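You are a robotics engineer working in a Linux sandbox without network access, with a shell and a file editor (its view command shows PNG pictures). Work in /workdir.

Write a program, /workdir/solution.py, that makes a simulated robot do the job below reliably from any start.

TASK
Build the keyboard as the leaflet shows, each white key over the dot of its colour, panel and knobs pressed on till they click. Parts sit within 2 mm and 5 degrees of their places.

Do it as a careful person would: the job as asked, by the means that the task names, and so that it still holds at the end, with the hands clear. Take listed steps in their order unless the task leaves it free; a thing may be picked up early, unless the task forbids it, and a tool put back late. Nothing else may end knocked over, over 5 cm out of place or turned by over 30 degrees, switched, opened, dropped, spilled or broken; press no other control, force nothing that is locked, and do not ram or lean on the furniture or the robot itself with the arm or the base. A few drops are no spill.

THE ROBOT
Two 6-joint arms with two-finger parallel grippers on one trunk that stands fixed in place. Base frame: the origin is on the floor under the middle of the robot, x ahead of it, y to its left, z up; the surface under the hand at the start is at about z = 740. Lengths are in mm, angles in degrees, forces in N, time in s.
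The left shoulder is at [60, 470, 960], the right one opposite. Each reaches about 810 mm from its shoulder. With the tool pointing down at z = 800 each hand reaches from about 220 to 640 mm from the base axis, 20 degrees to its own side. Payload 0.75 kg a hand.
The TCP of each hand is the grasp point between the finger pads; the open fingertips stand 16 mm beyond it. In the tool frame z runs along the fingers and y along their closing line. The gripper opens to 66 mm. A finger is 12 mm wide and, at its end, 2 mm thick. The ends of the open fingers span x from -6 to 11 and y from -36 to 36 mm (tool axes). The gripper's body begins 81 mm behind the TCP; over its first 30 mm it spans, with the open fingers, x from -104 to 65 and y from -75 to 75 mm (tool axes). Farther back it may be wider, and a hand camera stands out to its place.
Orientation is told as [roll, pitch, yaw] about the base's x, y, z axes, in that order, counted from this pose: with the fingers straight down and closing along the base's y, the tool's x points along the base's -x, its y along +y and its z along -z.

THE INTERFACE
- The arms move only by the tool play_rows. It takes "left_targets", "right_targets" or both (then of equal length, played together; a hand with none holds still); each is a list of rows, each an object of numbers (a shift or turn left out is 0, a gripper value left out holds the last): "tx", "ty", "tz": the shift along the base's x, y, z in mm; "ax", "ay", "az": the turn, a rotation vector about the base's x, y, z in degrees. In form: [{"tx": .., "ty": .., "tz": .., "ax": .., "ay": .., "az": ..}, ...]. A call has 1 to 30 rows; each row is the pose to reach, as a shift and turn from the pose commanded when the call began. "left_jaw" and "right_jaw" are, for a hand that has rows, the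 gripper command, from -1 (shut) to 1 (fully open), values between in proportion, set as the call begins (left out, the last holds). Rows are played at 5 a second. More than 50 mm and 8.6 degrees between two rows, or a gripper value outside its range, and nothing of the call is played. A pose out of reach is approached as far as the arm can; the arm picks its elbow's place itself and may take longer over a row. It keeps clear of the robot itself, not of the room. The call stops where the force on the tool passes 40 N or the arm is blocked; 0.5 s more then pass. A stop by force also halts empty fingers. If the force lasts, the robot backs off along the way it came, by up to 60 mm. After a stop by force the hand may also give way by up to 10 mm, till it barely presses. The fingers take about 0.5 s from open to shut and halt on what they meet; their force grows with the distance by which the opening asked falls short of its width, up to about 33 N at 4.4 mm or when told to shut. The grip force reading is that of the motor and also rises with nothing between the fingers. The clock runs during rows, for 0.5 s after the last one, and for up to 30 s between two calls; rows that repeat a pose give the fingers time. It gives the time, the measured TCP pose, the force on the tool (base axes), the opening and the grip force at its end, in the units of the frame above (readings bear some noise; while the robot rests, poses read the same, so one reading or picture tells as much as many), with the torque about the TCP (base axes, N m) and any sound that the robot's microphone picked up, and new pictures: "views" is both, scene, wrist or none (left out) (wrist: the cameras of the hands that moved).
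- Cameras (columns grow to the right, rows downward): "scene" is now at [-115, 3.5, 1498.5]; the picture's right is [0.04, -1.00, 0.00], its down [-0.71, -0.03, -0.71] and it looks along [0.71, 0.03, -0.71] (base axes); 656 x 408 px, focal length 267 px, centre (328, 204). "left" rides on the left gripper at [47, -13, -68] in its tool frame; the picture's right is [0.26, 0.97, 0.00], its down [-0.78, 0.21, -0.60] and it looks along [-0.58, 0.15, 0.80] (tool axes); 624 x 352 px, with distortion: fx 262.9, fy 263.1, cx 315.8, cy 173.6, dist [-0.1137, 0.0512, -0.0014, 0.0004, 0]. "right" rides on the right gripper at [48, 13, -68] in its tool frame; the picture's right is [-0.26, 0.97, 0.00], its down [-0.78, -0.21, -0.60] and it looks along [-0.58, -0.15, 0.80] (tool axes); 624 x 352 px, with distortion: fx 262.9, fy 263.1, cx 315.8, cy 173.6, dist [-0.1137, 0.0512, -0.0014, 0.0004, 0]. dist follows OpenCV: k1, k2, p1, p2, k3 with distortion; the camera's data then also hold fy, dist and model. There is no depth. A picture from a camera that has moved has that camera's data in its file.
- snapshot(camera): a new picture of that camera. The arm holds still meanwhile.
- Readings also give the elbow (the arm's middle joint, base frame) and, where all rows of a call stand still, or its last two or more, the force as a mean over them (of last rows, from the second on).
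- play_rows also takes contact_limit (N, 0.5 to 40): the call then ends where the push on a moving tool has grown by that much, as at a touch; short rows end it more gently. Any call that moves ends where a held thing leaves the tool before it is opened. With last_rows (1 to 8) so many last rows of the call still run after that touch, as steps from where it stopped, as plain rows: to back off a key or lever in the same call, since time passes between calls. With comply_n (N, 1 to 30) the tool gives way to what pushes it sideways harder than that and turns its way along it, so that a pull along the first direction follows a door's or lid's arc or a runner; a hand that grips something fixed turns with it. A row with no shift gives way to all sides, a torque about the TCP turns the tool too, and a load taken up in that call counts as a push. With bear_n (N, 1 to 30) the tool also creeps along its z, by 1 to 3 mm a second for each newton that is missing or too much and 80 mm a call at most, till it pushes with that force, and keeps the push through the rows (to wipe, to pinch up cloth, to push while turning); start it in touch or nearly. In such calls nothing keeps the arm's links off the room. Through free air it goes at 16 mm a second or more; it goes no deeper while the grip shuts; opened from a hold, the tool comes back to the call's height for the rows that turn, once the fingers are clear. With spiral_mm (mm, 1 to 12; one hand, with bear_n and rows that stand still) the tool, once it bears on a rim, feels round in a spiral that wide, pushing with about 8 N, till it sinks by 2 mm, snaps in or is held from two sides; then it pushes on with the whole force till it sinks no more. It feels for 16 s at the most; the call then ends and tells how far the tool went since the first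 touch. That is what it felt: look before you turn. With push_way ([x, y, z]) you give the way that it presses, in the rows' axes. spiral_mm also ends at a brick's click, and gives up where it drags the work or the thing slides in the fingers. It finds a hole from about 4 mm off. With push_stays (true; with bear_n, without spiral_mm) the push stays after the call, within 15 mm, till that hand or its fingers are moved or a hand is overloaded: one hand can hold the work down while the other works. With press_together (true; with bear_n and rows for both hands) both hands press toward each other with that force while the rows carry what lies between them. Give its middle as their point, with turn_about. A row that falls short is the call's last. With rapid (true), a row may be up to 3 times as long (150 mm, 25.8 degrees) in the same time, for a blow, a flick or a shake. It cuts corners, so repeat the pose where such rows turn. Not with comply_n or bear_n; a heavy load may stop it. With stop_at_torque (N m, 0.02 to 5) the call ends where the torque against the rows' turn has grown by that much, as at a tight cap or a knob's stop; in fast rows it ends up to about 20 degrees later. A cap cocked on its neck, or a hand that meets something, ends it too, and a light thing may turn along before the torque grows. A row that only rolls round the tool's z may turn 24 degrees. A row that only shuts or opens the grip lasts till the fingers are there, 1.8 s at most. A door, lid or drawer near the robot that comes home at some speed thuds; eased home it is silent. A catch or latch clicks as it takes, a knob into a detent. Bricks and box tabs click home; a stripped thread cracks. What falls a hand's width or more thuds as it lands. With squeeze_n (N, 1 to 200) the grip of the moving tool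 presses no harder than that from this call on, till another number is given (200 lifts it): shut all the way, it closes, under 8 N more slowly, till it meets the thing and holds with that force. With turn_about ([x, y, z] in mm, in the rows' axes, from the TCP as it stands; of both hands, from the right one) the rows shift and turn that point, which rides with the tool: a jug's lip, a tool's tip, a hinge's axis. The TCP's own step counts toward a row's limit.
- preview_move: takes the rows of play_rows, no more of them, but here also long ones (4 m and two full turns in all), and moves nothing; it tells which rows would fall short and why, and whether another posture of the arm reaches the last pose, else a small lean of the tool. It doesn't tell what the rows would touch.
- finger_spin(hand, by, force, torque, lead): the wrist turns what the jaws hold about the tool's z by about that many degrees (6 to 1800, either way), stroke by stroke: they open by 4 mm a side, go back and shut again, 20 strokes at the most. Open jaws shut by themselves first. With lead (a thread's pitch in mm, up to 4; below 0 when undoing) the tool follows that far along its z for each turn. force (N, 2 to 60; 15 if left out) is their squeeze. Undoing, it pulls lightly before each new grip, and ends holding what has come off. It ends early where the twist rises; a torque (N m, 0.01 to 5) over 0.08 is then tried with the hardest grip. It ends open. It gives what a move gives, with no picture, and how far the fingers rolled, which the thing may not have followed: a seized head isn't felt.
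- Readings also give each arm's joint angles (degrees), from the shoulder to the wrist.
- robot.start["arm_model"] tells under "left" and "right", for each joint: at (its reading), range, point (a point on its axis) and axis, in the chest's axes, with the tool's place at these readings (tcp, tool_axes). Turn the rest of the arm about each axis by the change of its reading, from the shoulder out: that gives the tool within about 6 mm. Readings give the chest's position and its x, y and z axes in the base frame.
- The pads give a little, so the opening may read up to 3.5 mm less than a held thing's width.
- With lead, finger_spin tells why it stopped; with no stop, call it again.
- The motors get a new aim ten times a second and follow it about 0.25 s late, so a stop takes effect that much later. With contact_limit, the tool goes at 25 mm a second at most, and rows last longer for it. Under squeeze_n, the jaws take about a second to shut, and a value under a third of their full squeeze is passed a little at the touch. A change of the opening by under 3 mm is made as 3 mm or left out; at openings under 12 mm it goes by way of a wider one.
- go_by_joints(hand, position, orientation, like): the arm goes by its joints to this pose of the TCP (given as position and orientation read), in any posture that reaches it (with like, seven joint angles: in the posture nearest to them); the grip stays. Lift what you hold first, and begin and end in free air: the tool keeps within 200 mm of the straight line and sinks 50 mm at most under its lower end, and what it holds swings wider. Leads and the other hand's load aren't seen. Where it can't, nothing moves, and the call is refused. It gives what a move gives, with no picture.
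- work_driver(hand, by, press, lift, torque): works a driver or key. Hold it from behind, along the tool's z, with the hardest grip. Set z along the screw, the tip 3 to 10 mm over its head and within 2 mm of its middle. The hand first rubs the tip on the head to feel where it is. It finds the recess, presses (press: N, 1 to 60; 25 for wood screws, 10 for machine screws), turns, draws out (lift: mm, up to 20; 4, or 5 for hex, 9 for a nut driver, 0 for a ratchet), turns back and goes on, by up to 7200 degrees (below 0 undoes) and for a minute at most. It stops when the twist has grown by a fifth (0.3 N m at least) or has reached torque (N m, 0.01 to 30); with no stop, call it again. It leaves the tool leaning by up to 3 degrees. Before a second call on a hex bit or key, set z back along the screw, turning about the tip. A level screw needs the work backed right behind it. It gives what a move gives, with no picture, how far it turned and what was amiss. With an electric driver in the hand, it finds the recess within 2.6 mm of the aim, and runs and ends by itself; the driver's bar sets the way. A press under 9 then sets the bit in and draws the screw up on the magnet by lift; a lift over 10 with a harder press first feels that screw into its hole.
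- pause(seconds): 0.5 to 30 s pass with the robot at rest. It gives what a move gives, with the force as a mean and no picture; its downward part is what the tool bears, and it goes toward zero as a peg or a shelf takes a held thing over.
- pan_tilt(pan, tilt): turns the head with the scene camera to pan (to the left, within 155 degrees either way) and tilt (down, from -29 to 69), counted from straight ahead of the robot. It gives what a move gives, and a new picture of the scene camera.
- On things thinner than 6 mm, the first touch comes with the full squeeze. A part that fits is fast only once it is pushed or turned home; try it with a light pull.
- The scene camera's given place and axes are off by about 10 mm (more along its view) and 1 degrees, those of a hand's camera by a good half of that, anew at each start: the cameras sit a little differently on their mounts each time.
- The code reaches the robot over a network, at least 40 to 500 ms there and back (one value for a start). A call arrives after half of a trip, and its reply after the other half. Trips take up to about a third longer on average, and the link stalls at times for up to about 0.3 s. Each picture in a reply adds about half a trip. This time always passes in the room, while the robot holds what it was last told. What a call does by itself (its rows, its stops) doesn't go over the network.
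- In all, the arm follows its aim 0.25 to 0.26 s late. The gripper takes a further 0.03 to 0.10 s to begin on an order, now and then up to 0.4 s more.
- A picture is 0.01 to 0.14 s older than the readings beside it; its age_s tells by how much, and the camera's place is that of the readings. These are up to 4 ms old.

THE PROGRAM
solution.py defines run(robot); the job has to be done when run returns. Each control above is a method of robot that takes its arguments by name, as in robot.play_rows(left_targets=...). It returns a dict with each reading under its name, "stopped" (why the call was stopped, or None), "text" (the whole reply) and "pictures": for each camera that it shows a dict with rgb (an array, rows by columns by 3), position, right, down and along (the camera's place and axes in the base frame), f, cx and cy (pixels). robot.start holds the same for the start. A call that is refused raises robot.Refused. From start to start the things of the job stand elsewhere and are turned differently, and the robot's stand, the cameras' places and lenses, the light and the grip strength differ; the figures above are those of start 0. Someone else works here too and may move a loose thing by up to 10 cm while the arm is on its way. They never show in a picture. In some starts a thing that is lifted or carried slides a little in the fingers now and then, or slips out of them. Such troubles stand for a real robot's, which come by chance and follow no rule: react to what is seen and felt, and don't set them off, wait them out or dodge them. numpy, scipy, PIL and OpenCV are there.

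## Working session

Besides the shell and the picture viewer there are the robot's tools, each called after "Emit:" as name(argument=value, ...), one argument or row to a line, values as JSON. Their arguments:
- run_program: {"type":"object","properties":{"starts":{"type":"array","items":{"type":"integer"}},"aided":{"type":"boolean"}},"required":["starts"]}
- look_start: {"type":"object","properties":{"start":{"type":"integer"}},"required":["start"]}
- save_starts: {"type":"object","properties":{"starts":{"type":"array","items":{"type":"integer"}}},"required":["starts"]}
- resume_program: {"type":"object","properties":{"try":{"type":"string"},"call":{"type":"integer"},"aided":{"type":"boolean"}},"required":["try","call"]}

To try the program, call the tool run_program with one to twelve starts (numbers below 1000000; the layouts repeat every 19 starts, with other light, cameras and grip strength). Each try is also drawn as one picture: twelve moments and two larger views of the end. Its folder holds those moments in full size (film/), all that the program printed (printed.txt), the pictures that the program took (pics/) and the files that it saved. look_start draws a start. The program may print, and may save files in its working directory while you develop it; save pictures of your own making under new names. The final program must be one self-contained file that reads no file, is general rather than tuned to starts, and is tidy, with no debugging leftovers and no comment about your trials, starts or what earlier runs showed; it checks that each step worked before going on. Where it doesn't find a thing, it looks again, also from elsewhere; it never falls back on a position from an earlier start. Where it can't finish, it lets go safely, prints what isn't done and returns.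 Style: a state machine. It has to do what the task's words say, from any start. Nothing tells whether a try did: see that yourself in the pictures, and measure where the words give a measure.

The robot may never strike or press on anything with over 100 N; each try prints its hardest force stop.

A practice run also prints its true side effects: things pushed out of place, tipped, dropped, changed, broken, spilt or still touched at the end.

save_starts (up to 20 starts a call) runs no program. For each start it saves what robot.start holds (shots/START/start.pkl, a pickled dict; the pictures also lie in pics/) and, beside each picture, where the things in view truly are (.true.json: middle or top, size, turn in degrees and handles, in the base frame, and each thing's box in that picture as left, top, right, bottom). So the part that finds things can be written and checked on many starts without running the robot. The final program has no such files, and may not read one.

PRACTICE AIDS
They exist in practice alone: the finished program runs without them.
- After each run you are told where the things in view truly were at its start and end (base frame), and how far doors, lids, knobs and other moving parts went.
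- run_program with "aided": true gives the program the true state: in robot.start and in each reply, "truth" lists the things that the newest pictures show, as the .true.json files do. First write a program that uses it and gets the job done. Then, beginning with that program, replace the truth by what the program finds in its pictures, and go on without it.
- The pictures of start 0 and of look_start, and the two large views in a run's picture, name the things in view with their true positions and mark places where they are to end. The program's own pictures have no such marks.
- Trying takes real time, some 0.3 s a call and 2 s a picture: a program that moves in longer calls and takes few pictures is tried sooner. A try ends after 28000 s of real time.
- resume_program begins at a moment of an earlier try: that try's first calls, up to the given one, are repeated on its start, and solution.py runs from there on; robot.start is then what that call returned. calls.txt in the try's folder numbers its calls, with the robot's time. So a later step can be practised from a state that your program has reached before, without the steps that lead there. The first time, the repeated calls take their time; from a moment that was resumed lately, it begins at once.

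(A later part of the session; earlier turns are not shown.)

```bash
cd /workdir; cat src/00_head.py src/10_frames.py src/20_shapes.py src/25_parts.py src/40_arm.py
```

```text
"""Builds the toy keyboard: contact strip, white keys, black keys, wheel, panel and knobs.

Lengths are in mm and angles in degrees. Poses are 4x4 matrices in the robot's base frame.
"""
import copy
import functools
import itertools

import cv2
import numpy as np
from scipy.optimize import least_squares
from scipy.spatial import ConvexHull, cKDTree
from scipy.spatial.transform import Rotation


# ---------------------------------------------------------------- frames

SAME = np.eye(4)


def frame(position, axes):
    pose = np.eye(4)
    pose[:3, :3], pose[:3, 3] = axes, position
    return pose


def shift(x=0.0, y=0.0, z=0.0):
    pose = np.eye(4)
    pose[:3, 3] = x, y, z
    return pose


def turn(axis, angle):
    i, j = {'x': (1, 2), 'y': (2, 0), 'z': (0, 1)}[axis]
    pose = np.eye(4)
    pose[i, i] = pose[j, j] = np.cos(np.radians(angle))
    pose[j, i] = np.sin(np.radians(angle))
    pose[i, j] = -pose[j, i]
    return pose


def twist(motion):
    """The pose for a shift and a rotation vector."""
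    return frame(motion[:3], cv2.Rodrigues(np.radians(motion[3:6]))[0])


def untwist(pose):
    return np.r_[pose[:3, 3], Rotation.from_matrix(pose[:3, :3]).as_rotvec(degrees=True)]


def inv(pose):
    return frame(-pose[:3, :3].T @ pose[:3, 3], pose[:3, :3].T)


def apply(pose, points):
    return np.asarray(points, float) @ pose[:3, :3].T + pose[:3, 3]


def norm(vectors):
    return np.linalg.norm(vectors, axis=-1)


def heading(vector):
    return np.degrees(np.arctan2(vector[1], vector[0]))


def angle_between(a, b):
    return np.degrees(np.arccos(np.clip(np.dot(a, b) / (norm(a) * norm(b)), -1, 1)))


# ---------------------------------------------------------------- shapes

class Solid:
    """A convex prism over an anticlockwise outline, or a frustum from it up to a second one."""

    def __init__(self, outline, bottom, top, place=SAME, smooth=False, roof=None):
        n = len(outline)
        foot, roof = np.c_[outline, np.full(n, bottom)], np.c_[outline if roof is None else roof, np.full(n, top)]
        sides = np.cross(np.roll(foot, -1, 0) - foot, roof - foot)
        self.corners = apply(place, np.r_[foot, roof])
        self.normals = np.r_[sides / norm(sides)[:, None], [[0, 0, -1], [0, 0, 1]]] @ place[:3, :3].T
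        self.offsets = (self.normals @ self.corners.T).max(1)
        self.edges = []
        for i in range(n):
            j = (i + 1) % n
            self.edges += [(i, j, i, n, False), (n + i, n + j, i, n + 1, False), (j, n + j, i, j, smooth)]

    def moved(self, pose):
        other = copy.copy(self)
        other.corners, other.normals = apply(pose, self.corners), self.normals @ pose[:3, :3].T
        other.offsets = self.offsets + other.normals @ pose[:3, 3]
        return other

    def depth(self, points):
        """How far points lie inside (negative: outside)."""
        return (self.offsets - points @ self.normals.T).min(-1)

    def hides(self, points, eye):
        room = self.offsets - 0.15 - points @ self.normals.T
        rate = (eye - points) @ self.normals.T
        reach = room / np.where(np.abs(rate) < 1e-9, 1e-9, rate)
        enter = np.where(rate < 0, reach, 0).max(1)
        return np.maximum(enter, 0) < np.where(rate >= 0, reach, 1).min(1)


def rectangle(x0, x1, y0, y1):
    return [(x0, y0), (x1, y0), (x1, y1), (x0, y1)]


def box(x0, x1, y0, y1, z0, z1):
    return Solid(rectangle(x0, x1, y0, y1), z0, z1)


def circle(x, y, radius, count):
    angles = np.arange(count) * 2 * np.pi / count
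    return np.c_[x + radius * np.cos(angles), y + radius * np.sin(angles)]


def cylinder(x, y, radius, z0, z1, place=SAME, count=24):
    return Solid(circle(x, y, radius * (1 + 3.3 / count ** 2), count), z0, z1, place, smooth=True)


def ring(x, y, z, radius, facing=1):
    """Edge samples of a flat round mark: point, tangent, the two faces' normals, smoothness."""
    flat = circle(0, 0, 1, 16 if radius > 4 else 10)
    return [np.r_[x + radius * c, y + radius * s, z, -s * facing, c * facing, 0, 0, 0, facing, 0, 0, facing, 0] for c, s in flat]


class Shape:
    """A union of solids with samples along its creases. Tone: 1 for white, -1 for black, else 0."""

    def __init__(self, solids, marks=(), tone=0, step=3.0):
        self.solids, self.tone = solids, tone
        rows = []
        for solid in solids:
            for i, j, first, second, smooth in solid.edges:
                a, b = solid.corners[i], solid.corners[j]
                count = max(1, round(norm(b - a) / step))
                rest = np.r_[(b - a) / norm(b - a), solid.normals[first], solid.normals[second], smooth]
                rows += [np.r_[a + (b - a) * (k + 0.5) / count, rest] for k in range(count)]
        rows = np.array(rows)
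        covered = [self.depth(rows[:, :3] + 0.1 * sign * (rows[:, 6:9] - rows[:, 9:12]) * (1 - rows[:, 12:])) > 0
                   for sign in (1, -1)]
        buried = self.depth(rows[:, :3] + 0.1 * (rows[:, 6:9] + rows[:, 9:12])) > 0
        rows = rows[~buried & ((covered[0] == covered[1]) | (rows[:, 12] > 0))]
        self.samples = np.array(list(rows) + [row for mark in marks for row in mark])
        self.corners = np.concatenate([solid.corners for solid in solids])
        self.low, self.high = self.corners.min(0), self.corners.max(0)
        self.middle = (self.low + self.high) / 2

    def moved(self, pose):
        other = copy.copy(self)
        other.solids, other.corners = [solid.moved(pose) for solid in self.solids], apply(pose, self.corners)
        ways = self.samples[:, 3:12].reshape(-1, 3, 3) @ pose[:3, :3].T
        other.middle = apply(pose, self.middle)
        other.samples = np.c_[apply(pose, self.samples[:, :3]), ways.reshape(-1, 9), self.samples[:, 12]]
        return other

    def depth(self, points):
        return np.max([solid.depth(points) for solid in self.solids], 0)

    def hides(self, points, eye):
        return np.any([solid.hides(points, eye) for solid in self.solids], 0)


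# ---------------------------------------------------------------- the kit
# The case's frame lies on its floor in the middle of the row of dots, x to the back, y to the left.
# Each part's frame has the same axes when the part is in its place.

MAT_Z = 749.0
MAT_LEVEL, TABLE_LEVEL = -10.5, -19.5
MAT = box(-113, 222, -348, 393, TABLE_LEVEL, MAT_LEVEL)
TABLE = box(-150, 290, -565, 600, -99, 99)
RAIL_Z = 9.6
PIN_Z = 21.9
DECK_Z = 27.1
FRONT_PINS = [(3.5 - i) * 23.5 for i in range(8)]
REAR_PINS = [86.95, 58.75, 30.55, 16.79, -10.07, -36.93, -63.79, -82.25]
BLACK_PINS = [72.85, 44.65, 3.36, -23.5, -50.36]
SHAFTS = [60.0, 0.0, -60.0]

CASE_WALLS = [box(-20.5, -15.7, -102.7, 148.8, 0, 11.4), box(-15.7, 148.7, -102.7, -95.8, 0, 27.1),
              box(-15.7, 84.1, 143.5, 148.8, 0, 15.0), box(-15.7, 84.1, 95.7, 101.7, 0, 23.3),
              box(84.1, 148.7, 95.7, 148.8, 0, 27.1), box(113.4, 148.7, -95.8, 95.7, 0, DECK_Z)]
CASE_BASE = box(-20.5, 148.7, -102.7, 148.8, -10.5, 0)
CASE = Shape([CASE_BASE] + CASE_WALLS
             + [box(x - 3.9, x + 3.9, -93.9, 93.9, 0, RAIL_Z) for x in (20, 44, 102)]
             + [box(x0, x1, y - 2.5, y + 2.5, 0, 28.5) for x0, x1 in ((21.5, 28.2), (39.2, 45.9)) for y in (111.3, 133.3)]
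             + [cylinder(128, y, radius, DECK_Z, top, count=12) for y in SHAFTS for radius, top in ((4.5, 35), (3, 47.3))],
             [ring(0, y, 0, 7.4) for y in FRONT_PINS], step=4.0)
CASE_HULL = Shape([box(-20.5, 148.7, -102.7, 148.8, -10.5, 11.4), box(-15.7, 148.7, -102.7, 101.7, 11.4, DECK_Z),
                   box(20, 148.7, 101.7, 148.8, 11.4, DECK_Z)], step=50)
CASE_LAYERS = [(Shape([CASE_BASE]), -1), (Shape(CASE_WALLS), 1)]


def white_key(offset, tail):
    return Shape([box(-34, 13.7, -11, 11, 0, 15.7), box(13.7, 91, offset - tail / 2, offset + tail / 2, 0, 15.7)],
                 [ring(-18.1, 0, 15.7, 7.45), ring(0, 0, 0, 1.9, -1), ring(82, offset, 0, 1.9, -1)], tone=1)


WHITE_KEYS = [white_key(rear - front, tail) for front, rear, tail in zip(FRONT_PINS, REAR_PINS, [12.6] * 3 + [11.95] * 4 + [22])]
BLACK_KEY = Shape([box(-9, 67, -5.9, 5.9, 0, 15.8),
                   Solid(rectangle(-8.8, 44.7, -5.75, 5.75), 15.8, 26.8, roof=rectangle(-3.1, 44.7, -5.3, 5.3))], step=2.0)
STRIP = Shape([box(-6.9, 6.9, -92, 92, 0, 5.9)], [ring(0, y, 5.9, 2.2) for y in (-86, 86)])
STRIP_CLOSE_UP = Shape(STRIP.solids, [ring(0, y, 5.9, 2.2) for y in (-86, 86)] + [ring(0, 12.75 * k, 8.55, 2.7) for k in range(-6, 7)])
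PANEL = Shape([box(-36.7, 17.3, -93.4, 93.4, 0, 7.7)], [ring(0, y, 7.7, 4.6) for y in SHAFTS], tone=1)
KNOB = Shape([cylinder(0, 0, 9.6, 0, 15.6)], [ring(0, 0, 16.4, 7.2)], tone=-1, step=2.0)
WHEEL = Shape([cylinder(0, 0, 19.8, -6.7, 6.7, turn('x', 90), 32), cylinder(0, 0, 3, -14, 14, turn('x', 90), 12)], tone=-1)
# ---------------------------------------------------------------- the arms

UPPER_ARM, FOREARM, WRIST_TO_TCP = (60.0, 300.0), 300.0, 199.7
JOINT_LOW = np.array([-150.0, -60.0, 26.0, -160.0, 12.0, -168.0])
JOINT_HIGH = np.array([150.0, 68.5, 165.0, 160.0, 120.0, 168.0])
HALF_SLACK = np.array([0.13, 0.83, 0.35, 0.11, 0.18, 0.17])
RUN_UP = np.array([0.15, 0.45, 0.3, 0.3, 0.3, 0.4])
EASY_ROOM = np.array([10.0, 10.0, 25.0, 15.0, 15.0, 12.0])
STIFFNESS = np.radians([300.0, 248.0, 232.0, 60.0, 500.0, 500.0]) * 1000
PARKED = np.array([-15.0, 5, 105, 0, 65, -80])
DOWN = turn('y', 180)
DOWNWARD = np.array([0.0, 0.0, -1.0])
TIP = (4.25, 0.0, 16.1)
OPEN = 66.0
HEEL, PLATFORM_EDGE = (-104.0, 0.0, -95.0), (125.0, 755.0)

MOUNTS = {side: frame((47.6, 12.55 * s, -68.15), Rotation.from_matrix(
    [[-0.256 * s, -0.7757, -0.5769], [0.9667, -0.2055 * s, -0.1528 * s], [0, -0.5968, 0.8024]]).as_matrix())
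    for side, s in (('left', -1), ('right', 1))}

# One finger in the tool's frame, y counted from its inner face: its straight edges, and two hulls.
FINGER_EDGES = [((8.8, 2.73, 14.69), (17.31, 19.73, -24.57), 30), ((7.2, -0.08, 16.2), (1.4, -0.13, 16.13), 6),
                ((-1.24, 0.05, 14.28), (-19.61, 5.18, -35.83), 30)]
FINGER_HULLS = [np.array([(9.1, 0, 16.2), (9.1, 2.1, 16.2), (-0.6, 0, 16.1), (-0.6, 2.1, 16.1), (19.4, 24.2, -34.8),
                          (22.4, 6.6, -34.8), (-30.3, 8.2, -65), (-30.3, 25, -65)]),
                np.array([(x, y, z) for y in (6.9, 26.2) for x, z in
                          [*circle(15.7, -50.7, 13.2, 16), (-20, -55), (15.7, -78), (18.5, -33)]])]
FINGER_PLANES = [ConvexHull(hull).equations for hull in FINGER_HULLS]
BODY = np.array([(x, y, -81) for x in np.linspace(-30, 30, 6) for y in np.linspace(-75, 75, 14)]
                + [(x, y, z) for x, z in ((-42, -81), (-54, -81), (-66, -81), (-78, -85), (-91, -90), (-104, -95),
                                          (-104, -108), (-104, -121), (-104, -135)) for y in np.linspace(-33, 33, 7)]
                + [(x, y, z) for x, z in ((40, -72), (48, -65), (57, -59), (66, -68), (66, -80)) for y in np.linspace(-26, 26, 6)])
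FINGER = np.concatenate([np.linspace(FINGER_HULLS[0][i], FINGER_HULLS[0][j], n) for i, j, n in
                         ((0, 2, 4), (1, 3, 4), (0, 5, 14), (1, 4, 14), (2, 6, 22), (3, 7, 22))])
TRAVEL_Z = 828.0


def both_fingers(points, width):
    points = points + (0, width / 2, 0)
    return points, points * (1, -1, 1)


def hand_points(width):
    return np.concatenate([BODY, *both_fingers(FINGER, width)])


def finger_gap(points, width):
    """How far points in the tool's frame lie outside the fingers."""
    points = np.stack([points[..., 0], np.abs(points[..., 1]) - width / 2, points[..., 2]], -1)
    return np.min([(points @ planes[:, :3].T + planes[:, 3]).max(-1) for planes in FINGER_PLANES], 0)


class FingerOutline:
    """The fingers' straight edges at one opening, in the form that `Fit` takes."""
    solids, tone = (), 0

    def __init__(self, width):
        self.samples = np.array([np.r_[point, (line[1] - line[0]) / norm(line[1] - line[0]), 0, 0, -1, 0, 0, -1, 0]
                                 for edge in FINGER_EDGES
                                 for line in both_fingers(np.linspace(*edge), width) for point in line])


def hand_axes(yaw, lean):
    """Fingers down, turned by yaw; a lean brings the camera on top."""
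    return turn('z', yaw) @ turn('y', lean) @ DOWN


class Blocked(Exception):
    """A move was stopped or could not be made."""


class Arm:
    """One arm with its calibration, driven in joint space with the joints' slack made up for."""

    def __init__(self, robot, side):
        self.robot, self.side = robot, side
        self.sign = -1 if side == 'left' else 1
        self.shoulder = np.array([60.0, -470.0 * self.sign, 960.0])
        self.offsets, self.seat, self.mount = np.zeros(6), SAME, MOUNTS[side]
        self.trim, self.way = np.zeros(6), np.ones(6)
        self.load, self.clicks = None, 0
        self.read(robot.start)
        self.meant, self.aim = self.joints, self.forward(self.joints + self.sag(self.joints))

    def forward(self, q):
        s = self.sign
        return (shift(*self.shoulder) @ turn('z', s * q[0]) @ turn('y', q[1]) @ shift(UPPER_ARM[0], 0, UPPER_ARM[1])
                @ turn('y', q[2]) @ shift(z=FOREARM) @ turn('z', s * q[3]) @ turn('y', q[4]) @ turn('z', s * q[5])
                @ shift(z=WRIST_TO_TCP))

    def inverse(self, pose):
        """The joints' angles for a pose or a stack of poses."""
        x, y, z = np.moveaxis(pose[..., :3, 3] - pose[..., :3, 2] * WRIST_TO_TCP - self.shoulder, -1, 0)
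        upper, crook, swing = np.hypot(*UPPER_ARM), np.arctan2(*UPPER_ARM), np.arctan2(y, x)
        bend = np.arccos(np.clip((x * x + y * y + z * z - upper ** 2 - FOREARM ** 2) / (2 * upper * FOREARM), -1, 1))
        lift = np.arctan2(np.hypot(x, y), z) - np.arctan2(FOREARM * np.sin(bend), upper + FOREARM * np.cos(bend))
        rows = np.moveaxis(pose[..., :3, :3], (-2, -1), (0, 1))
        ahead, side = np.cos(swing) * rows[0] + np.sin(swing) * rows[1], np.cos(swing) * rows[1] - np.sin(swing) * rows[0]
        under = np.cos(lift + bend) * ahead - np.sin(lift + bend) * rows[2]
        along = np.sin(lift + bend) * ahead + np.cos(lift + bend) * rows[2]
        return np.degrees(np.stack([self.sign * swing, lift - crook, bend + crook, self.sign * np.arctan2(side[2], under[2]),
                                    np.arccos(np.clip(along[2], -1, 1)), self.sign * np.arctan2(along[1], -along[0])], -1))

    def sag(self, q):
        """What gravity asks of the command beyond the joints' angles."""
        return np.array([0, -0.94 * np.sin(np.radians(q[1])) - 0.97, -0.53 * np.sin(np.radians(q[1] + q[2])), 0, 0.08, 0])

    def read(self, reply):
        self.reply = reply
        axes = Rotation.from_euler('xyz', reply[self.side + '_orientation'], degrees=True).as_matrix()
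        self.reading = frame(reply[self.side + '_position'], axes @ DOWN[:3, :3])
        self.joints = self.inverse(self.reading)
        self.width = reply[self.side + '_width']
        self.clicks += any(sound in str(reply.get('heard')) for sound in ('snap', 'click'))

    @property
    def holding(self):
        return self.load is not None and self.width > self.load.width - 5

    def tool_at(self, q):
        return self.forward(q + self.offsets) @ self.seat

    @property
    def tool(self):
        return self.tool_at(self.joints)

    def solve(self, tool):
        return self.inverse(tool @ inv(self.seat)) - self.offsets

    def strain(self, tools, rise=70.0):
        """How near poses, and the same poses raised, bring the joints to their limits or the hand to the robot's platform."""
        q = np.stack([self.solve(tools), self.solve(shift(z=rise) @ tools)])
        room = np.minimum(q - JOINT_LOW, JOINT_HIGH - q).min(0)
        gap = norm(np.maximum((tools[..., :3, :3] @ HEEL + tools[..., :3, 3])[..., ::2] - PLATFORM_EDGE, 0))
        strain = (np.clip(1 - room / EASY_ROOM, 0, 1) ** 2).sum(-1) + np.clip((130 - gap) / 25, 0, 1) ** 2
        return np.where((room.min(-1) > 0) & (gap > 104), strain, np.inf)

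    def view(self):
        """The hand camera's picture of the last reply, or a new one."""
        if self.side not in self.reply.get('pictures', ()):
            self.play([self.aim], views='wrist')
        view = View(self.reply['pictures'][self.side], self.tool @ self.mount)
        view.joints, view.width = self.joints, self.width
        self.mask_fingers(view)
        return view

    def mask_fingers(self, view):
        fingers = np.zeros_like(view.free)
        for hull in FINGER_HULLS:
            for points in both_fingers(hull, self.width):
                fill_hull(fingers, view.project(apply(self.tool, points)), 1)
        view.free[cv2.dilate(fingers, np.ones((9, 9), np.uint8)) > 0] = 0

    def play(self, aims, width=None, **options):
        """Plays commanded poses as rows, with more rows between those that lie far apart."""
        rows, last = [], self.aim
        for aim in aims:
            step = untwist(inv(last) @ aim)
            count = int(max(norm(step[:3]) / 48, norm(step[3:]) / 8.3)) + 1
            rows += [last @ twist(step * (k + 1) / count) for k in range(count)]
            last = aim
        if width is not None:
            options[self.side + '_jaw'] = float(np.clip(width / OPEN * 2 - 1, -1, 1))
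        views = options.pop('views', 'none')
        while rows:
            chunk, rows = rows[:30], rows[30:]
            moves = [np.r_[row[:3, 3] - self.aim[:3, 3], untwist(row @ inv(self.aim))[3:]] for row in chunk]
            options[self.side + '_targets'] = [dict(zip(('tx', 'ty', 'tz', 'ax', 'ay', 'az'), move.tolist())) for move in moves]
            self.read(self.robot.play_rows(views='none' if rows else views, **options))
            self.aim = chunk[-1]
            if self.reply['stopped'] or 'out of reach' in self.reply['text']:
                self.aim = self.forward(self.joints + self.sag(self.joints))
                raise Blocked(self.reply['stopped'] or 'out of reach')

    def command(self, q, way):
        slack = HALF_SLACK + (0, 0.59 * np.sin(np.radians(max(q[1], 0))), 0, 0, 0, 0)
        return self.forward(q + self.sag(q) + self.trim + slack * way)

    def follow(self, path, then=(), way=None, rest=1, learn=0.5, **options):
        """Leads the joints along a path, taking up each joint's slack where it turns round.

        The angles in `then` follow with the slack taken up in the given way.
        """
        last, aims = self.joints, []
        for q in path:
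            moving = np.abs(q - last) > 0.015
            self.way = np.where(moving, np.sign(q - last), self.way)
            aims.append(self.command(q, self.way))
            last = np.where(moving, q, last)
        for last in then:
            self.way = way
            aims.append(self.command(last, way))
        self.play(aims + aims[-1:] * rest, **options)
        self.meant, self.trim = last, self.trim + learn * (last - self.joints)

    def poise(self, tool, down=DOWNWARD, lead=(), **options):
        """Comes to rest just short of a pose, with every joint's slack taken up as for a descent through it."""
        q = self.solve(tool)
        rate = self.solve(shift(*down) @ tool) - q
        way = np.where(rate >= 0, 1.0, -1.0)
        step = 4 * rate + way * RUN_UP
        trim, before = self.trim, np.inf
        for _ in range(4):
            self.follow([*lead, *[q - 2 * step] * 3], [q - 1.5 * step, q - step], way, 2, 0.8, **options)
            lead, beyond = (), self.joints - q
            foreseen = self.tool_at(q + np.where(beyond * way > 0, beyond, 0.2 * (beyond + step)))
            if norm(apply(foreseen, TIP) - apply(tool, TIP)) < 0.9:
                break
            short = (apply(self.tool_at(self.meant), TIP) - apply(self.tool, TIP)) @ down
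            if short > max(5, 0.7 * before):
                self.trim = trim
                raise Blocked('something is in the way')
            before = short

    def sink(self, tool, drop, down=DOWNWARD, **options):
        """Goes on from being poised, through the pose and by `drop` beyond it, without turning a joint round.

        It aims a little short, then makes up for what the readings lack. Tells by how much it stays short.
        """
        def lag():
            return drop - (apply(self.tool, TIP) - apply(tool, TIP)) @ down

        below = [self.solve(shift(*depth * down) @ tool) for depth in np.linspace(0, drop - 0.8, int(drop / 3.5) + 2)]
        self.follow([], [*np.linspace(self.meant, below[0], 4)[1:3], *below], self.way, 2, 0)
        self.deepen(np.clip(lag(), 0, 3.5) * (lag() < 6), down, **options)
        return lag()

    def deepen(self, depth, down=DOWNWARD, **options):
        tool = self.tool_at(self.meant)
        below = [self.solve(shift(*step * down) @ tool) for step in np.linspace(0, depth, int(depth / 3.5) + 2)[1:]]
        self.follow([], below, self.way, 1, 0, **options)

    def press(self, tool, force):
        """Bears straight down at the fingertips, asking of each joint what makes it give its share of the force.

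        Most of the shoulder's slack is left out, since taking it up would read as a force.
        """
        q = self.solve(tool)
        levers = np.array([apply(self.tool_at(q + step), TIP)[2] - apply(tool, TIP)[2] for step in 0.1 * np.eye(6)]) / np.radians(0.1)
        give = -force * levers / STIFFNESS
        way = np.where(np.abs(levers) > 15, np.sign(give), np.sign(self.way)) * (1, 0.3, 1, 1, 1, 1)
        self.follow([], [q + give * 0.8, q + give], way, 2, 0)

    def straight(self, start, goal, step):
        motion = untwist(inv(start) @ goal)
        count = int(max(norm(motion[:3]) / step, norm(motion[3:]) * 5 / step)) + 1
        return [self.solve(start @ twist(motion * (k + 1) / count)) for k in range(count)]

    def line(self, tool, step=12.0, **options):
        """Moves the tool straight to a pose."""
        self.follow(self.straight(self.tool, tool, step), **options)

    def lifted(self, tool):
        """The pose, raised till the hand and its load are at travelling height."""
        points = hand_points(OPEN)
        if self.load is not None:
            points = np.r_[points, apply(self.load.held, self.load.shape.corners)]
        return shift(z=max(0.0, TRAVEL_Z - apply(tool, points)[:, 2].min())) @ tool

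    def route(self, tool):
        """The path up to travelling height, across by the joints, and down to a pose."""
        here = self.tool
        up, over = self.lifted(here), self.lifted(tool)
        start, goal = self.solve(up), self.solve(over)
        poses = [self.tool_at(start + (goal - start) * t) for t in np.linspace(0, 1, 9)]
        steps = np.array([untwist(inv(a) @ b) for a, b in zip(poses, poses[1:])])
        count = int(8 * max(norm(steps[:, :3]).max() / 42, norm(steps[:, 3:]).max() / 7.5)) + 1
        path = self.straight(here, up, 20.0) if up[2, 3] > here[2, 3] + 1 else []
        for t in np.r_[0.4, np.arange(1, count + 1) + 0.1, count + 0.7, count + 1] / (count + 1):
            path.append(self.solve(self.lifted(self.tool_at(start + (goal - start) * t))))
        return path + (self.straight(over, tool, 15.0) if over[2, 3] > tool[2, 3] + 1 else [])

    def travel(self, tool, **options):
        self.follow(self.route(tool), **options)

    def park(self):
        if np.abs(self.joints - PARKED).max() > 5:
            self.travel(self.tool_at(PARKED))

    def grip(self, width, rows=2, **options):
        self.play([self.aim] * rows, width=width, **options)

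    def looking(self, target, distance, axes):
        """The tool's poses that show a point in the clear part of the picture, and the camera's rays to it."""
        rays = (axes @ self.mount)[..., :3, :3] @ (0, -0.17, 0.985)
        tools = axes.copy()
        tools[..., :3, 3] = target - distance * rays - axes[..., :3, :3] @ self.mount[:3, 3]
        return tools, rays
```

```bash
cd /workdir; cat src/70_planning.py src/75_fallen.py
```

```text
# ---------------------------------------------------------------- grips and plans

class Step:
    """One part of the leaflet and its place. Heights count from there.

    From `entry` down the part must be in line with its place; at `meet` its holes meet their pins.
    A part that has to click is pressed with the `forces` in turn.
    """

    def __init__(self, name, shape, place, entry, meet, yaws=(0,), forces=()):
        self.name, self.shape, self.entry, self.meet, self.forces = name, shape, entry, meet, forces
        self.slots = np.array([shift(*place) @ turn('z', yaw) for yaw in yaws])


STEPS = [Step('contact strip', STRIP, (73, 0, 0), 24, 8),
         *[Step(f'{colour} key', key, (20, y, RAIL_Z), 17, PIN_Z - RAIL_Z) for colour, key, y in
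           zip(('red', 'orange', 'yellow', 'green', 'teal', 'blue', 'purple', 'pink'), WHITE_KEYS, FRONT_PINS)],
         *[Step(f'black key {k + 1}', BLACK_KEY, (44, y, RAIL_Z), 17, PIN_Z - RAIL_Z) for k, y in enumerate(BLACK_PINS)],
         Step('wheel', WHEEL, (33.7, 122.3, 22.5), 26, 9, (0, 180)),
         Step('panel', PANEL, (128, 0, DECK_Z), 24, 20.2, forces=(10, 16, 22, 27, 32)),
         *[Step(f'knob {k + 1}', KNOB, (128, y, 35.5), 13.5, 11.8, range(0, 360, 15), (6, 11, 16, 22, 28)) for k, y in enumerate(SHAFTS)]]

PRESS_POINTS = {PANEL: [(2, 30), (2, -30)]}


def seating(shape, pose):
    """How far a part with this pose in its slot's frame is off sideways, and how high its highest end stands."""
    reach = np.array([[-0.4], [0.4]]) * (shape.high - shape.low) * longest(shape) * (shape not in SPIN_AXIS)
    moves = apply(pose, shape.middle + reach) - shape.middle - reach
    return norm(moves[:, :2]).max(), moves[:, 2].max()


# Stretches that can be pinched: their axes, the places along x, their extent in y and z.
STRETCHES = {BLACK_KEY: [(SAME, (4, 16, 28, 38), -5.6, 5.6, 0, 26.8), (SAME, (58,), -5.9, 5.9, 0, 15.8)],
             STRIP: [(turn('z', 90), (-70, -45, -22, 0, 22, 45, 70), -6.9, 6.9, 0, 5.9)],
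             PANEL: [(turn('z', 90), (-75, -50, -25, 0, 24, 50, 75), -17.3, 36.7, 0, 7.7)],
             KNOB: [(turn('z', yaw), (0,), -9.6, 9.6, 0, 15.6) for yaw in range(0, 180, 15)]
             + [(turn('y', -90) @ turn('x', -90), (7.8,), -9.6, 9.6, -9.6, 9.6)],
             WHEEL: [(SAME, (0,), -6.7, 6.7, -19.8, 19.8)],
             **{key: [(SAME, (-22, -8, 4), -11, 11, 0, 15.7),
                      (SAME, (26, 39, 52, 66, 80), *key.solids[1].corners[[0, 2], 1], 0, 15.7)] for key in WHITE_KEYS}}
# Grips that show the part and its pins to the camera: places, camera sides, least, best and greatest lean.
FITTING = {BLACK_KEY: ((28,), (180,), 12, 30, 42), STRIP: ((-22, 0, 22), (0, 180), -15, 5, 30),
           PANEL: ((-75, -25, 0, 24), (0, 180), -15, 22, 42), KNOB: ((0,), (0, 180), 0, 25, 42),
           WHEEL: ((0,), (0, 180), -30, 22, 42), **{key: ((52,), (180,), 22, 32, 42) for key in WHITE_KEYS}}
LEANS = (-40, -30, -15, 0, 12, 22, 28, 33, 38, 42)
SKEWED = 40.0
# A fallen knob is set down tipped by this much toward upright, and drops the rest of the way.
RIGHTING = 72
GRIP = np.dtype([('pose', float, (4, 4)), ('site', float, (4, 4)), ('width', float), ('opening', float),
                 ('cost', float), ('fitting', float)])
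# The greatest turns about the upright and about the part's length, for parts that lie too far off for a square grip.
SKEWS = {STRIP: (25, 28), PANEL: (18, 5), KNOB: (0, 25), WHEEL: (25, 15), **{key: (56, 38) for key in (BLACK_KEY, *WHITE_KEYS)}}
STANDS = {STRIP: Shape([box(-32, 32, y - 5, y + 5, -9, -2) for y in (-60, 60)], step=99),
          PANEL: Shape([box(-44, 24, y - 5, y + 5, -9, -2) for y in (-60, 60)], step=99),
          WHEEL: Shape([box(-16, 16, -15, 15, -22, 5)], step=99)}
PINS = Shape([box(x - 1.7, x + 1.7, y - 1.7, y + 1.7, 0, PIN_Z) for x, ys in
              ((20, FRONT_PINS), (44, BLACK_PINS), (102, REAR_PINS + BLACK_PINS)) for y in ys], step=99)
HAND = hand_points(0)
HAND_SPREADING = hand_points(1) - HAND
HAND_MARGIN = np.clip((8 - HAND[:, 2]) * 0.09, 0, 8)


def hands(tools, widths, which=slice(None)):
    """The points of the hand at many poses and openings."""
    points = HAND[which] + np.reshape(widths, (-1, 1, 1)) * HAND_SPREADING[which]
    return points @ tools[:, :3, :3].transpose(0, 2, 1) + tools[:, None, :3, 3]


def apart(poses, pose):
    return norm((poses - pose)[:, :3].reshape(-1, 12) * np.tile((50, 50, 50, 1), 3))


def hands_clear(pose, width, grip):
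    """Whether a second hand can come to a grip and shut, and the first, which holds at this pose and width, can leave."""
    up = grip['site'][:3, 2]
    pairs = [(pose, width, shift(*back * up) @ grip['pose'], grip['opening']) for back in (0, 12, 30)]
    pairs += [(pose @ shift(z=-back), opening, grip['pose'], grip['width']) for back, opening in ((0, width), (0, width + 12), (20, width + 12))]
    for first, first_width, second, second_width in pairs:
        ones, others = apply(inv(second) @ first, hand_points(first_width)), apply(inv(first) @ second, hand_points(second_width))
        if min(finger_gap(ones, second_width).min(), finger_gap(others, first_width).min()) < 6:
            return False
        if (cKDTree(ones).query(hand_points(second_width))[0] < 4 + 2.5 * HAND_MARGIN).any():
            return False
    return True


def stretch_grips(shape, index, roll, random=None):
    """Ways to pinch a stretch that lies rolled by some angle: the square ones, or skewed ones drawn at random.

    A grip's site has its y across the pinch and its z toward the hand.
    """
    axes, places, *extent = STRETCHES[shape][index]
    fit_places, fit_sides, least, best, greatest = FITTING[shape]
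    corners = apply(turn('x', -roll), box(0, 1, *extent).corners)
    (_, y0, z0), (_, y1, z1) = corners.min(0), corners.max(0)
    full, skewed = 15.5 if shape is KNOB and z0 == -z1 else min(9.5, z1 - z0 - 0.6), random is not None
    if skewed:
        (most_yaw, most_tilt), beyond = SKEWS[shape], 3 * (shape not in SPIN_AXIS)
        x, side, lean, yaw, tilt, depth = random.uniform((places[0] - beyond, 0, -60, -most_yaw, -most_tilt, max(full - 5.5, 4)),
                                                         (places[-1] + beyond, 360, 60, most_yaw, most_tilt, full),
                                                         (12000 // len(STRETCHES[shape]), 6)).T
        side = side // 180 * 180
    else:
        x, side, lean, yaw, tilt, depth = np.array(list(itertools.product(places, (0, 180), LEANS, [0], [0], [full]))).T
    fitting = np.isin(x, fit_places) & np.isin(side, fit_sides) & (least <= lean) & (lean <= greatest) & (roll == 0)
    depth = np.where(fitting & (shape in WHITE_KEYS), 5.8 if shape is WHITE_KEYS[-1] else 6.5, depth)
    grips = np.zeros(len(x), GRIP)
    site, pose = np.tile(SAME, (2, len(x), 1, 1))
    site[:, 0, 3], site[:, 1, 3], site[:, 2, 3] = x, (y0 + y1) / 2, z1 - depth / 2
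    pose[:, :3, :3] = Rotation.from_euler('XZY', np.c_[tilt, yaw + side, lean + 180], degrees=True).as_matrix()
    pose[:, 2, 3] = 4.85 * np.abs(pose[:, 2, 0]) - depth / 2
    grips['site'] = axes @ turn('x', roll) @ site
    grips['pose'] = grips['site'] @ pose @ shift(*np.negative(TIP))
    grips['width'] = y1 - y0
    slant = 14 * np.abs(pose[:, 0, 1]) + 6 * np.abs(pose[:, 2, 1])
    grips['opening'] = np.minimum((y1 - y0 + slant) / np.abs(pose[:, 1, 1]) + 13, OPEN)
    off_balance = np.abs(x - apply(inv(axes), shape.middle)[0] + 8 * (shape in WHITE_KEYS) + 4 * (shape is BLACK_KEY)) / 45
    grips['cost'] = off_balance + np.abs(lean - 12) / 70 + SKEWED * skewed + np.hypot(yaw, tilt) / 9 + (full - depth) / 2
    grips['fitting'] = np.where(fitting, off_balance + np.abs(lean - best) / 30, np.inf)
    return grips


def straddling(shape, grips):
    """Those grips whose open fingers are clear of the part."""
    return grips[[shape.depth(hands(grip['pose'][None], grip['opening'] - 2, HAND[:, 2] > -8)).max() < -0.5 for grip in grips]]


@functools.cache
def square_grips(shape, index, roll):
    return straddling(shape, stretch_grips(shape, index, roll))


def upward(shape, pose):
    """The stretches and their rolls that face up in this pose."""
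    ways = {(index, roll): (pose @ stretch[0] @ turn('x', roll))[2, 2]
            for index, stretch in enumerate(STRETCHES[shape]) for roll in range(0, 360, 180 if shape is KNOB else 90)}
    return [way for way in ways if ways[way] > max(ways.values()) - 0.05]


def grips_from_above(shape, pose):
    return np.concatenate([square_grips(shape, *way) for way in upward(shape, pose)])


class Relief:
    """The heights of all that stands on the table, save one thing, in the case's frame."""

    def __init__(self, bench, but=None):
        self.into = shift(300, 750) @ inv(bench.mat)
        self.heights = np.full((1500, 700), TABLE_LEVEL, np.float32)
        fill_hull(self.heights, MAT.corners[:, :2] + 2 * np.sign(MAT.corners[:, :2]) + (300, 750), MAT_LEVEL)
        loose = [thing for thing in bench.things if thing is not but]
        stands = bench.stands + [(STANDS[thing.shape], thing.pose) for thing in bench.things if thing.on_stand]
        for items, margin in (([(shape, bench.case) for shape in (CASE, PINS, *bench.fitted)], 0),
                              ([(thing.shape, thing.pose) for thing in loose] + stands, 2)):
            layer = np.full_like(self.heights, -99)
            solids = [apply(self.into @ pose, solid.corners) for shape, pose in items for solid in shape.solids]
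            for corners in sorted(solids, key=lambda corners: corners[:, 2].max()):
                fill_hull(layer, corners[:, :2], float(corners[:, 2].max() + margin))
            self.heights = np.maximum(self.heights, cv2.dilate(layer, np.ones((2 * margin + 1,) * 2)))
        self.heights[490:1010, 565:] = np.maximum(self.heights[490:1010, 565:], 1.7 * np.arange(135))

    def room(self, points, floor=-99.0):
        """How far points lie above what is under them."""
        points = apply(self.into, points)
        column, row = (np.clip(np.round(points[..., k]), 0, size).astype(int) for k, size in ((0, 699), (1, 1499)))
        return points[..., 2] - np.maximum(self.heights[row, column], floor)

    def cost(self, arm, tools, widths, floor=-99.0):
        """The strain of each pose; infinite where it is out of reach or the hand touches something as it opens or shuts."""
        costs = arm.strain(tools)
        for width in widths:
            index = np.flatnonzero(np.isfinite(costs))
            for part in np.array_split(index, len(index) // 500 + 1):
                room = self.room(hands(tools[part], np.broadcast_to(width, len(tools))[part]), floor)
                costs[part] += np.where(room.min(1) > 0, 0.25 * (HAND_MARGIN - room).max(1).clip(0), np.inf)
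        return costs


STAGES = np.array([shift(x, y, MAT_LEVEL) @ turn('z', yaw) for x in range(-90, 190, 22)
                   for y in range(-310, 370, 28) for yaw in range(-180, 180, 15)])
RANDOM_TURNS = np.array([frame((0, 0, 0), axes) for axes in Rotation.random(700, random_state=0).as_matrix()])


class Planner:
    """Finds how a thing gets to its place: at once, by way of a spot on the mat, or through the other hand."""

    def __init__(self, arms, bench, step, thing):
        self.arms, self.bench, self.step, self.thing, self.shape = arms, bench, step, thing, thing.shape
        self.relief = Relief(bench, thing)
        self.upright = grips_from_above(self.shape, SAME)
        self.spots = self.favourite = self.tool = None
        self.spare = {}

    def placings(self, arm, poses, widths, slots, engaged=3.4):
        """For each grip: the cost of fitting the part with it, the slot, and the lowest height at which it can let go.

        By then the pins must be in by the depth `engaged`.
        """
        best = np.full((len(poses), 3), np.inf)
        for height in np.arange(1.5, max(self.step.meet - engaged, 2), 0.5):
            for k, slot in enumerate(slots):
                tools = self.bench.case @ slot @ shift(z=height) @ poses
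                costs = self.relief.cost(arm, tools, (widths, np.minimum(widths + 7, OPEN))) + height / 10 + 0.3 * (k > 0)
                better = costs < best[:, 0]
                best[better] = np.c_[costs, np.full((len(poses), 2), (k, height))][better]
            if np.isfinite(best[:, 0]).all() or self.shape is KNOB:
                break
        return best

    def placing(self, arm, slots):
        """The same for the part as the arm holds it."""
        return self.placings(arm, inv(arm.load.held)[None], np.array([arm.load.width]), slots, 2.2)[0]

    def shunned(self, arm, grips):
        """What it costs that grips resemble some which have failed."""
        return sum(1.5 * np.exp(-apart(grips['pose'], pose) / 15) for other, pose in self.bench.failed if other is arm)

    def fitting(self):
        """Each arm with the grips in which it can fit the part, and their costs."""
        found = []
        for arm in self.arms:
            grips = self.upright[np.isfinite(self.upright['fitting'])]
            grips['cost'] = grips['fitting'] + self.placings(arm, grips['pose'], grips['width'], self.step.slots)[:, 0]
            grips['cost'] += self.shunned(arm, grips)
            found.append((arm, grips[np.isfinite(grips['cost'])]))
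        return found

    def picks(self, arm, grips):
        """Those grips in which the arm can take the thing where it lies, the cheapest first."""
        narrow, shallow = grips[grips['opening'] < OPEN], grips[(grips['cost'] < SKEWED) & np.isinf(grips['fitting']) & (self.shape is not STRIP)]
        narrow['opening'] -= 5
        narrow['cost'] += 0.7
        shallow['pose'][:, :3, 3] += 3 * shallow['site'][:, :3, 2]
        shallow['cost'] += 1.5
        grips = np.concatenate([grips, narrow, shallow])
        tools = self.thing.pose @ grips['pose']
        grips['cost'] += self.relief.cost(arm, shift(z=0.3) @ tools, (grips['opening'], grips['width'])) + self.shunned(arm, grips)
        if self.favourite is not None:
            grips['cost'] += np.minimum(apart(tools, self.tool) / 40, 1) if arm is self.favourite else 2
        return straddling(self.shape, np.sort(grips[np.isfinite(grips['cost'])], order='cost')[:400])

    def skewed_picks(self):
        picks, random = [np.zeros(0, GRIP)] * 2, np.random.default_rng(0)
        for _ in range(25):
            grips = np.concatenate([stretch_grips(self.shape, *way, random) for way in upward(self.shape, self.thing.pose)])
            picks = [np.concatenate([old, self.picks(arm, grips[np.isfinite(arm.strain(self.thing.pose @ grips['pose']))])])
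                     for arm, old in zip(self.arms, picks)]
            if sum(map(len, picks)) > 100:
                break
        return [np.sort(grips, order='cost') for grips in picks]

    def free_spots(self, axes):
        """Poses with these axes in which the part lies on the mat, well clear of everything."""
        rest = resting(self.shape, axes, 0, 0, 0)
        low, high = (f(apply(rest, self.shape.corners), 0) + margin for f, margin in ((np.min, -9), (np.max, 9)))
        outline = np.array([(x, y, 0) for x in np.linspace(low[0], high[0], int((high - low)[0] / 12) + 2)
                            for y in np.linspace(low[1], high[1], int((high - low)[1] / 12) + 2)])
        points = outline @ STAGES[:, :3, :3].transpose(0, 2, 1) + STAGES[:, None, :3, 3]
        on_mat = ((points[..., :2] > (-122, -350)) & (points[..., :2] < (220, 395))).all((1, 2))
        points = apply(self.bench.mat, points[on_mat])
        free = self.relief.room(points).min(1) > -1
        for place in self.bench.odd_places():
            free &= norm(points[..., :2] - place[:2]).min(1) > 30
        return self.bench.mat @ STAGES[on_mat][free] @ rest

    def good_spots(self):
        """Spots from which the upright part can go straight to its place, and the costs of that."""
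        if self.spots is None:
            spots = self.free_spots(SAME)[::24 if self.shape is KNOB else 1]
            spots = spots[spots[:, 1, 1] > 0.1] if self.shape is STRIP else spots
            costs = np.full(len(spots), np.inf)
            for arm, grips in self.fitting:
                for grip in np.sort(grips, order='cost')[::len(grips) // 8 + 1]:
                    costs = np.minimum(costs, grip['cost'] + self.relief.cost(arm, spots @ grip['pose'], [grip['opening'] + 6]))
            slot = apply(self.bench.case, self.step.slots[0, :3, 3])
            costs += norm(spots[:, :3, 3] - slot) / 400
            self.spots = spots[np.isfinite(costs)], costs[np.isfinite(costs)]
        return self.spots

    def staging(self, arm, pose, width, spots, costs):
        """The cost and the spot for laying the part down from this grip."""
        costs = costs + arm.strain(spots @ pose) + np.abs(arm.solve(spots @ pose) - arm.solve(self.thing.pose @ pose)).max(1) / 250
        order = np.argsort(costs)[:min(np.isfinite(costs).sum(), 60)]
        order = order[np.isfinite(self.relief.cost(arm, shift(z=4) @ spots[order] @ pose, [min(width + 12, OPEN)]))]
        return (costs[order[0]], spots[order[0]]) if len(order) else (np.inf, None)

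    def hand_over(self, giver, pose, width):
        """The cost, the part's pose and the other hand's grip for passing the part on from this grip."""
        taker, best = self.arms[1 - self.arms.index(giver)], (np.inf, None, None)
        grips = self.upright[(self.upright['pose'][:, :3, 2] @ pose[:3, 2] < 0.3) & (self.upright['cost'] < 1.6)]
        grips = grips[[hands_clear(pose, width, grip) for grip in grips]]
        grips['cost'] += self.shunned(taker, grips)
        poses = np.concatenate([shift(x, y, TRAVEL_Z + 55) @ RANDOM_TURNS @ shift(*-self.shape.middle)
                                for x, y in ((330, -60), (330, 60), (400, 0))])

        def comfort(arm, tools):
            return arm.strain(tools, 30) + 2 * np.clip(tools[:, 2, 2] + 0.5, 0, None) + np.where(arm.sign * tools[:, 1, 2] > 0.2, 0, np.inf)

        giving = comfort(giver, poses @ pose)
        poses, giving = poses[np.isfinite(giving)], giving[np.isfinite(giving)]
        for grip in np.sort(grips, order='cost')[:12 * bool(len(poses))]:
            costs = giving + comfort(taker, poses @ grip['pose']) + grip['cost']
            k = np.argmin(costs)
            if costs[k] < best[0] and np.isfinite(self.staging(taker, grip['pose'], grip['width'], *self.any_spots(SAME))[0]):
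                best = costs[k], poses[k], grip
        return best

    def any_spots(self, axes):
        """All free spots, those in the open and near the middle first."""
        key = tuple(np.round(axes, 2).flat)
        if key not in self.spare:
            spots = self.free_spots(axes)[::5]
            around = (spots[:, :3, :3] @ self.shape.middle + spots[:, :3, 3])[:, None] + np.c_[circle(0, 0, 70, 16), np.zeros(16)]
            self.spare[key] = spots, np.abs(spots[:, 1, 3]) / 300 - self.relief.room(around).clip(-20, 0).mean(1) / 5
        return self.spare[key]

    def spots_as_held(self, site, tip=0):
        """Free spots for the part with the side up by which it is held, or tipped from that about the pinch."""
        return self.any_spots(turn('y', -tip) @ inv(frame((0, 0, 0), site[:3, :3])))

    def first_grip(self, favourite=None, tool=None):
        """The cost, the arm and the grip with which to take the thing up. An arm that is at a pose already is favoured."""
        self.favourite, self.tool, level = favourite, tool, self.thing.pose[2, 2] > 0.7
        offers = []
        if level and self.thing.sure:
            offers = [(picks[0]['cost'], arm, picks[0]) for arm, grips in self.fitting for picks in [self.picks(arm, grips)] if len(picks)]
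        direct = min(offers, key=lambda offer: offer[0], default=(np.inf, None, None))
        if direct[0] < 4 + (favourite is not None):
            return direct
        picks = [self.picks(arm, grips_from_above(self.shape, self.thing.pose)) for arm in self.arms]
        ways = [(30, lambda arm, grip: 5 + self.staging(arm, grip['pose'], grip['width'], *self.good_spots())[0])] * int(level)
        if self.shape is not KNOB:
            ways += [(6, lambda arm, grip: 15 + self.hand_over(arm, grip['pose'], grip['width'])[0])]
        elif not level:
            ways += [(30, lambda arm, grip: 10 + self.staging(arm, grip['pose'], grip['width'], *self.spots_as_held(grip['site'], RIGHTING))[0])]
        if not any(map(len, picks)):
            picks, ways = self.skewed_picks(), []
        for count, way in ways + [(1, lambda arm, grip: 25)]:
            offers = [(grip['cost'] + way(arm, grip), arm, grip) for arm, grips in zip(self.arms, picks)
                      for grip in [*grips[:count], *grips[count::len(grips) // count + 1]]]
            best = min([direct, *offers], key=lambda offer: offer[0])
            if np.isfinite(best[0]):
                break
        return best


# ---------------------------------------------------------------- parts that have fallen into the case

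WAYS = 12


def stray_edges(view, known):
    """For each of some directions, a map of the edges that the known shapes don't account for."""
    level = cv2.GaussianBlur(np.log(view.rgb.clip(0) + 15), (0, 0), 0.8)
    dx, dy = (cv2.Sobel(level, cv2.CV_32F, *order) / 8 for order in ((1, 0), (0, 1)))
    maps = np.array([norm(dy * np.cos(angle) - dx * np.sin(angle)) for angle in np.arange(WAYS, dtype=np.float32) * np.pi / WAYS])
    crests = maps.max(0) > 0.55 * cv2.dilate(maps.max(0), np.ones((3, 3)))
    maps = np.clip((maps - 1.5 * np.roll(maps, WAYS // 2, 0) - 0.012) / 0.04, 0, 1) * crests
    expected = np.zeros(maps.shape, np.uint8)
    for shape, pose in known:
        points, tangents, _ = view.visible(shape, pose, [item for item in known if item[0] is not shape])
        for a, b in zip(*(view.project(apply(pose, points + reach * tangents)) for reach in (-2, 2))):
            for way in np.arange(-1, 2) + round(heading(b - a) * WAYS / 180):
                cv2.line(expected[way % WAYS], np.int32(a + 0.5), np.int32(b + 0.5), 1, 4)
    return np.where(expected | (view.free == 0), 0.25, maps).astype(np.float32)


class Rummage:
    """Finds a part that lies anyhow in or on the case: a swarm of resting poses is bred to match stray edges."""

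    def __init__(self, bench, shape, views):
        self.bench, self.shape, self.views = bench, shape, views
        self.known = bench.surroundings(bench.case) + [(thing.shape, thing.pose) for thing in bench.things]
        self.relief, self.random = Relief(bench), np.random.default_rng(0)
        self.rows = self.random.permutation(shape.samples)[:140]
        self.maps = [stray_edges(view, self.known) for view in views]

    def poses(self, states):
        """States are x, y, yaw and roll, then the rise and pitch beyond lying at rest on what is underneath."""
        x, y, yaw, roll, rise, pitch = states.T
        local = (self.rows[:50, :3] - self.shape.middle) @ Rotation.from_euler('ZX', np.c_[yaw, roll], degrees=True).inv().as_matrix()
        depths = -self.relief.room(apply(self.bench.case, local + np.c_[x, y, 0 * x][:, None]))
        along = self.rows[:50, 0] - self.shape.middle[0]
        slopes = np.arange(-30, 31, 6) * (self.shape.high[0] > 30)
        heights = np.array([(depths + along * np.sin(np.radians(slope))).max(1) + abs(slope) / 50 for slope in slopes])
        poses = np.tile(SAME, (len(x), 1, 1))
        poses[:, :3, :3] = Rotation.from_euler('ZYX', np.c_[yaw, slopes[heights.argmin(0)] + pitch, roll], degrees=True).as_matrix()
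        poses[:, :3, 3] = np.c_[x, y, heights.min(0) + rise.clip(-12, 14)]
        return self.bench.case @ poses @ shift(*-self.shape.middle)

    def scores(self, poses, maps, count):
        rows, scores = self.rows[:count].astype(np.float32), 0
        for view, evidence in zip(self.views, maps):
            into = (inv(view.pose) @ poses).astype(np.float32)
            points, tangents, first, second = (rows[:, k:k + 3] @ into[:, :3, :3].transpose(0, 2, 1) for k in (0, 3, 6, 9))
            points += into[:, None, :3, 3]
            first, second = (np.einsum('ijk,ijk->ij', normals, points) < 0 for normals in (first, second))
            weight = (first != second) + (first & second & (rows[:, 12] == 0)) * np.where((rows[:, 6:9] == rows[:, 9:12]).all(1), 1, 0.3)
            flat = points[..., :2] / points[..., 2:]
            along = tangents[..., :2] - flat * tangents[..., 2:]
            way = np.round(np.arctan2(along[..., 1], along[..., 0]) * WAYS / np.pi).astype(int) % WAYS
            column, row = np.moveaxis(np.clip(view.f * flat + view.centre + 0.5, 0, np.subtract(view.free.shape[::-1], 1)).astype(int), -1, 0)
            scores += (weight * norm(along) * (evidence[way, row, column] - 0.25)).sum(1)
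        return scores

    def find(self, guesses):
        """The best fit among the poses bred and the ones guessed."""
        random, rolls = self.random, (0, 0, 90, -90, 180, *TIPPED.get(self.shape, ()))
        low, high, count = (-55, -140), (185, 185), 40000
        states = np.c_[random.uniform(low, high, (count, 2)), random.uniform(0, 360, count), random.choice(rolls, count), np.zeros((count, 2))]
        for blur in (3, 3, 2.5, 2, 2, 1.5, 1, 1):
            maps = [np.array([cv2.GaussianBlur(cv2.dilate(layer, np.ones((2 * int(blur) - 1,) * 2)), (0, 0), blur) for layer in evidence])
                    for evidence in self.maps]
            scores = np.concatenate([self.scores(self.poses(part), maps, 70 if blur > 2 else 140)
                                     for part in np.array_split(states, len(states) // 2000)])
            states = states[np.argsort(-scores)]
            best = states[np.sort(np.unique(np.round(states[:, :4] / (14, 14, 30, 45)), axis=0, return_index=True)[1])[:int(50 * blur)]]
            states = best[np.arange(8000) % len(best)]
            young = states[len(best):]
            young += random.normal(size=young.shape) * (1, 1, 1.2, 3, 1.5, 1.5) * blur * random.random((len(young), 1)) * 1.5
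            leap = random.random((3, len(young))) < 0.15
            young[:, :2] += (leap[0] * random.normal(size=len(young)) * 0.25 * norm(self.shape.high - self.shape.low))[:, None] * np.c_[
                np.cos(np.radians(young[:, 2])), np.sin(np.radians(young[:, 2]))]
            young[:, :2] = young[:, :2].clip(low, high)
            young[leap[1], 2] += 180
            young[leap[2], 3] = random.choice(rolls, leap[2].sum())
        sights = [(view, self.shape, self.known) for view in self.views]
        self.fits = [best_fit(sights, pose, freedom(self.shape, pose, 4, 4, 8, 5), 1, 3, (4, 3, 2, 2)) for pose in [*self.poses(best[:8]), *guesses]]
        return max(self.fits, key=lambda fit: fit.merit)
```

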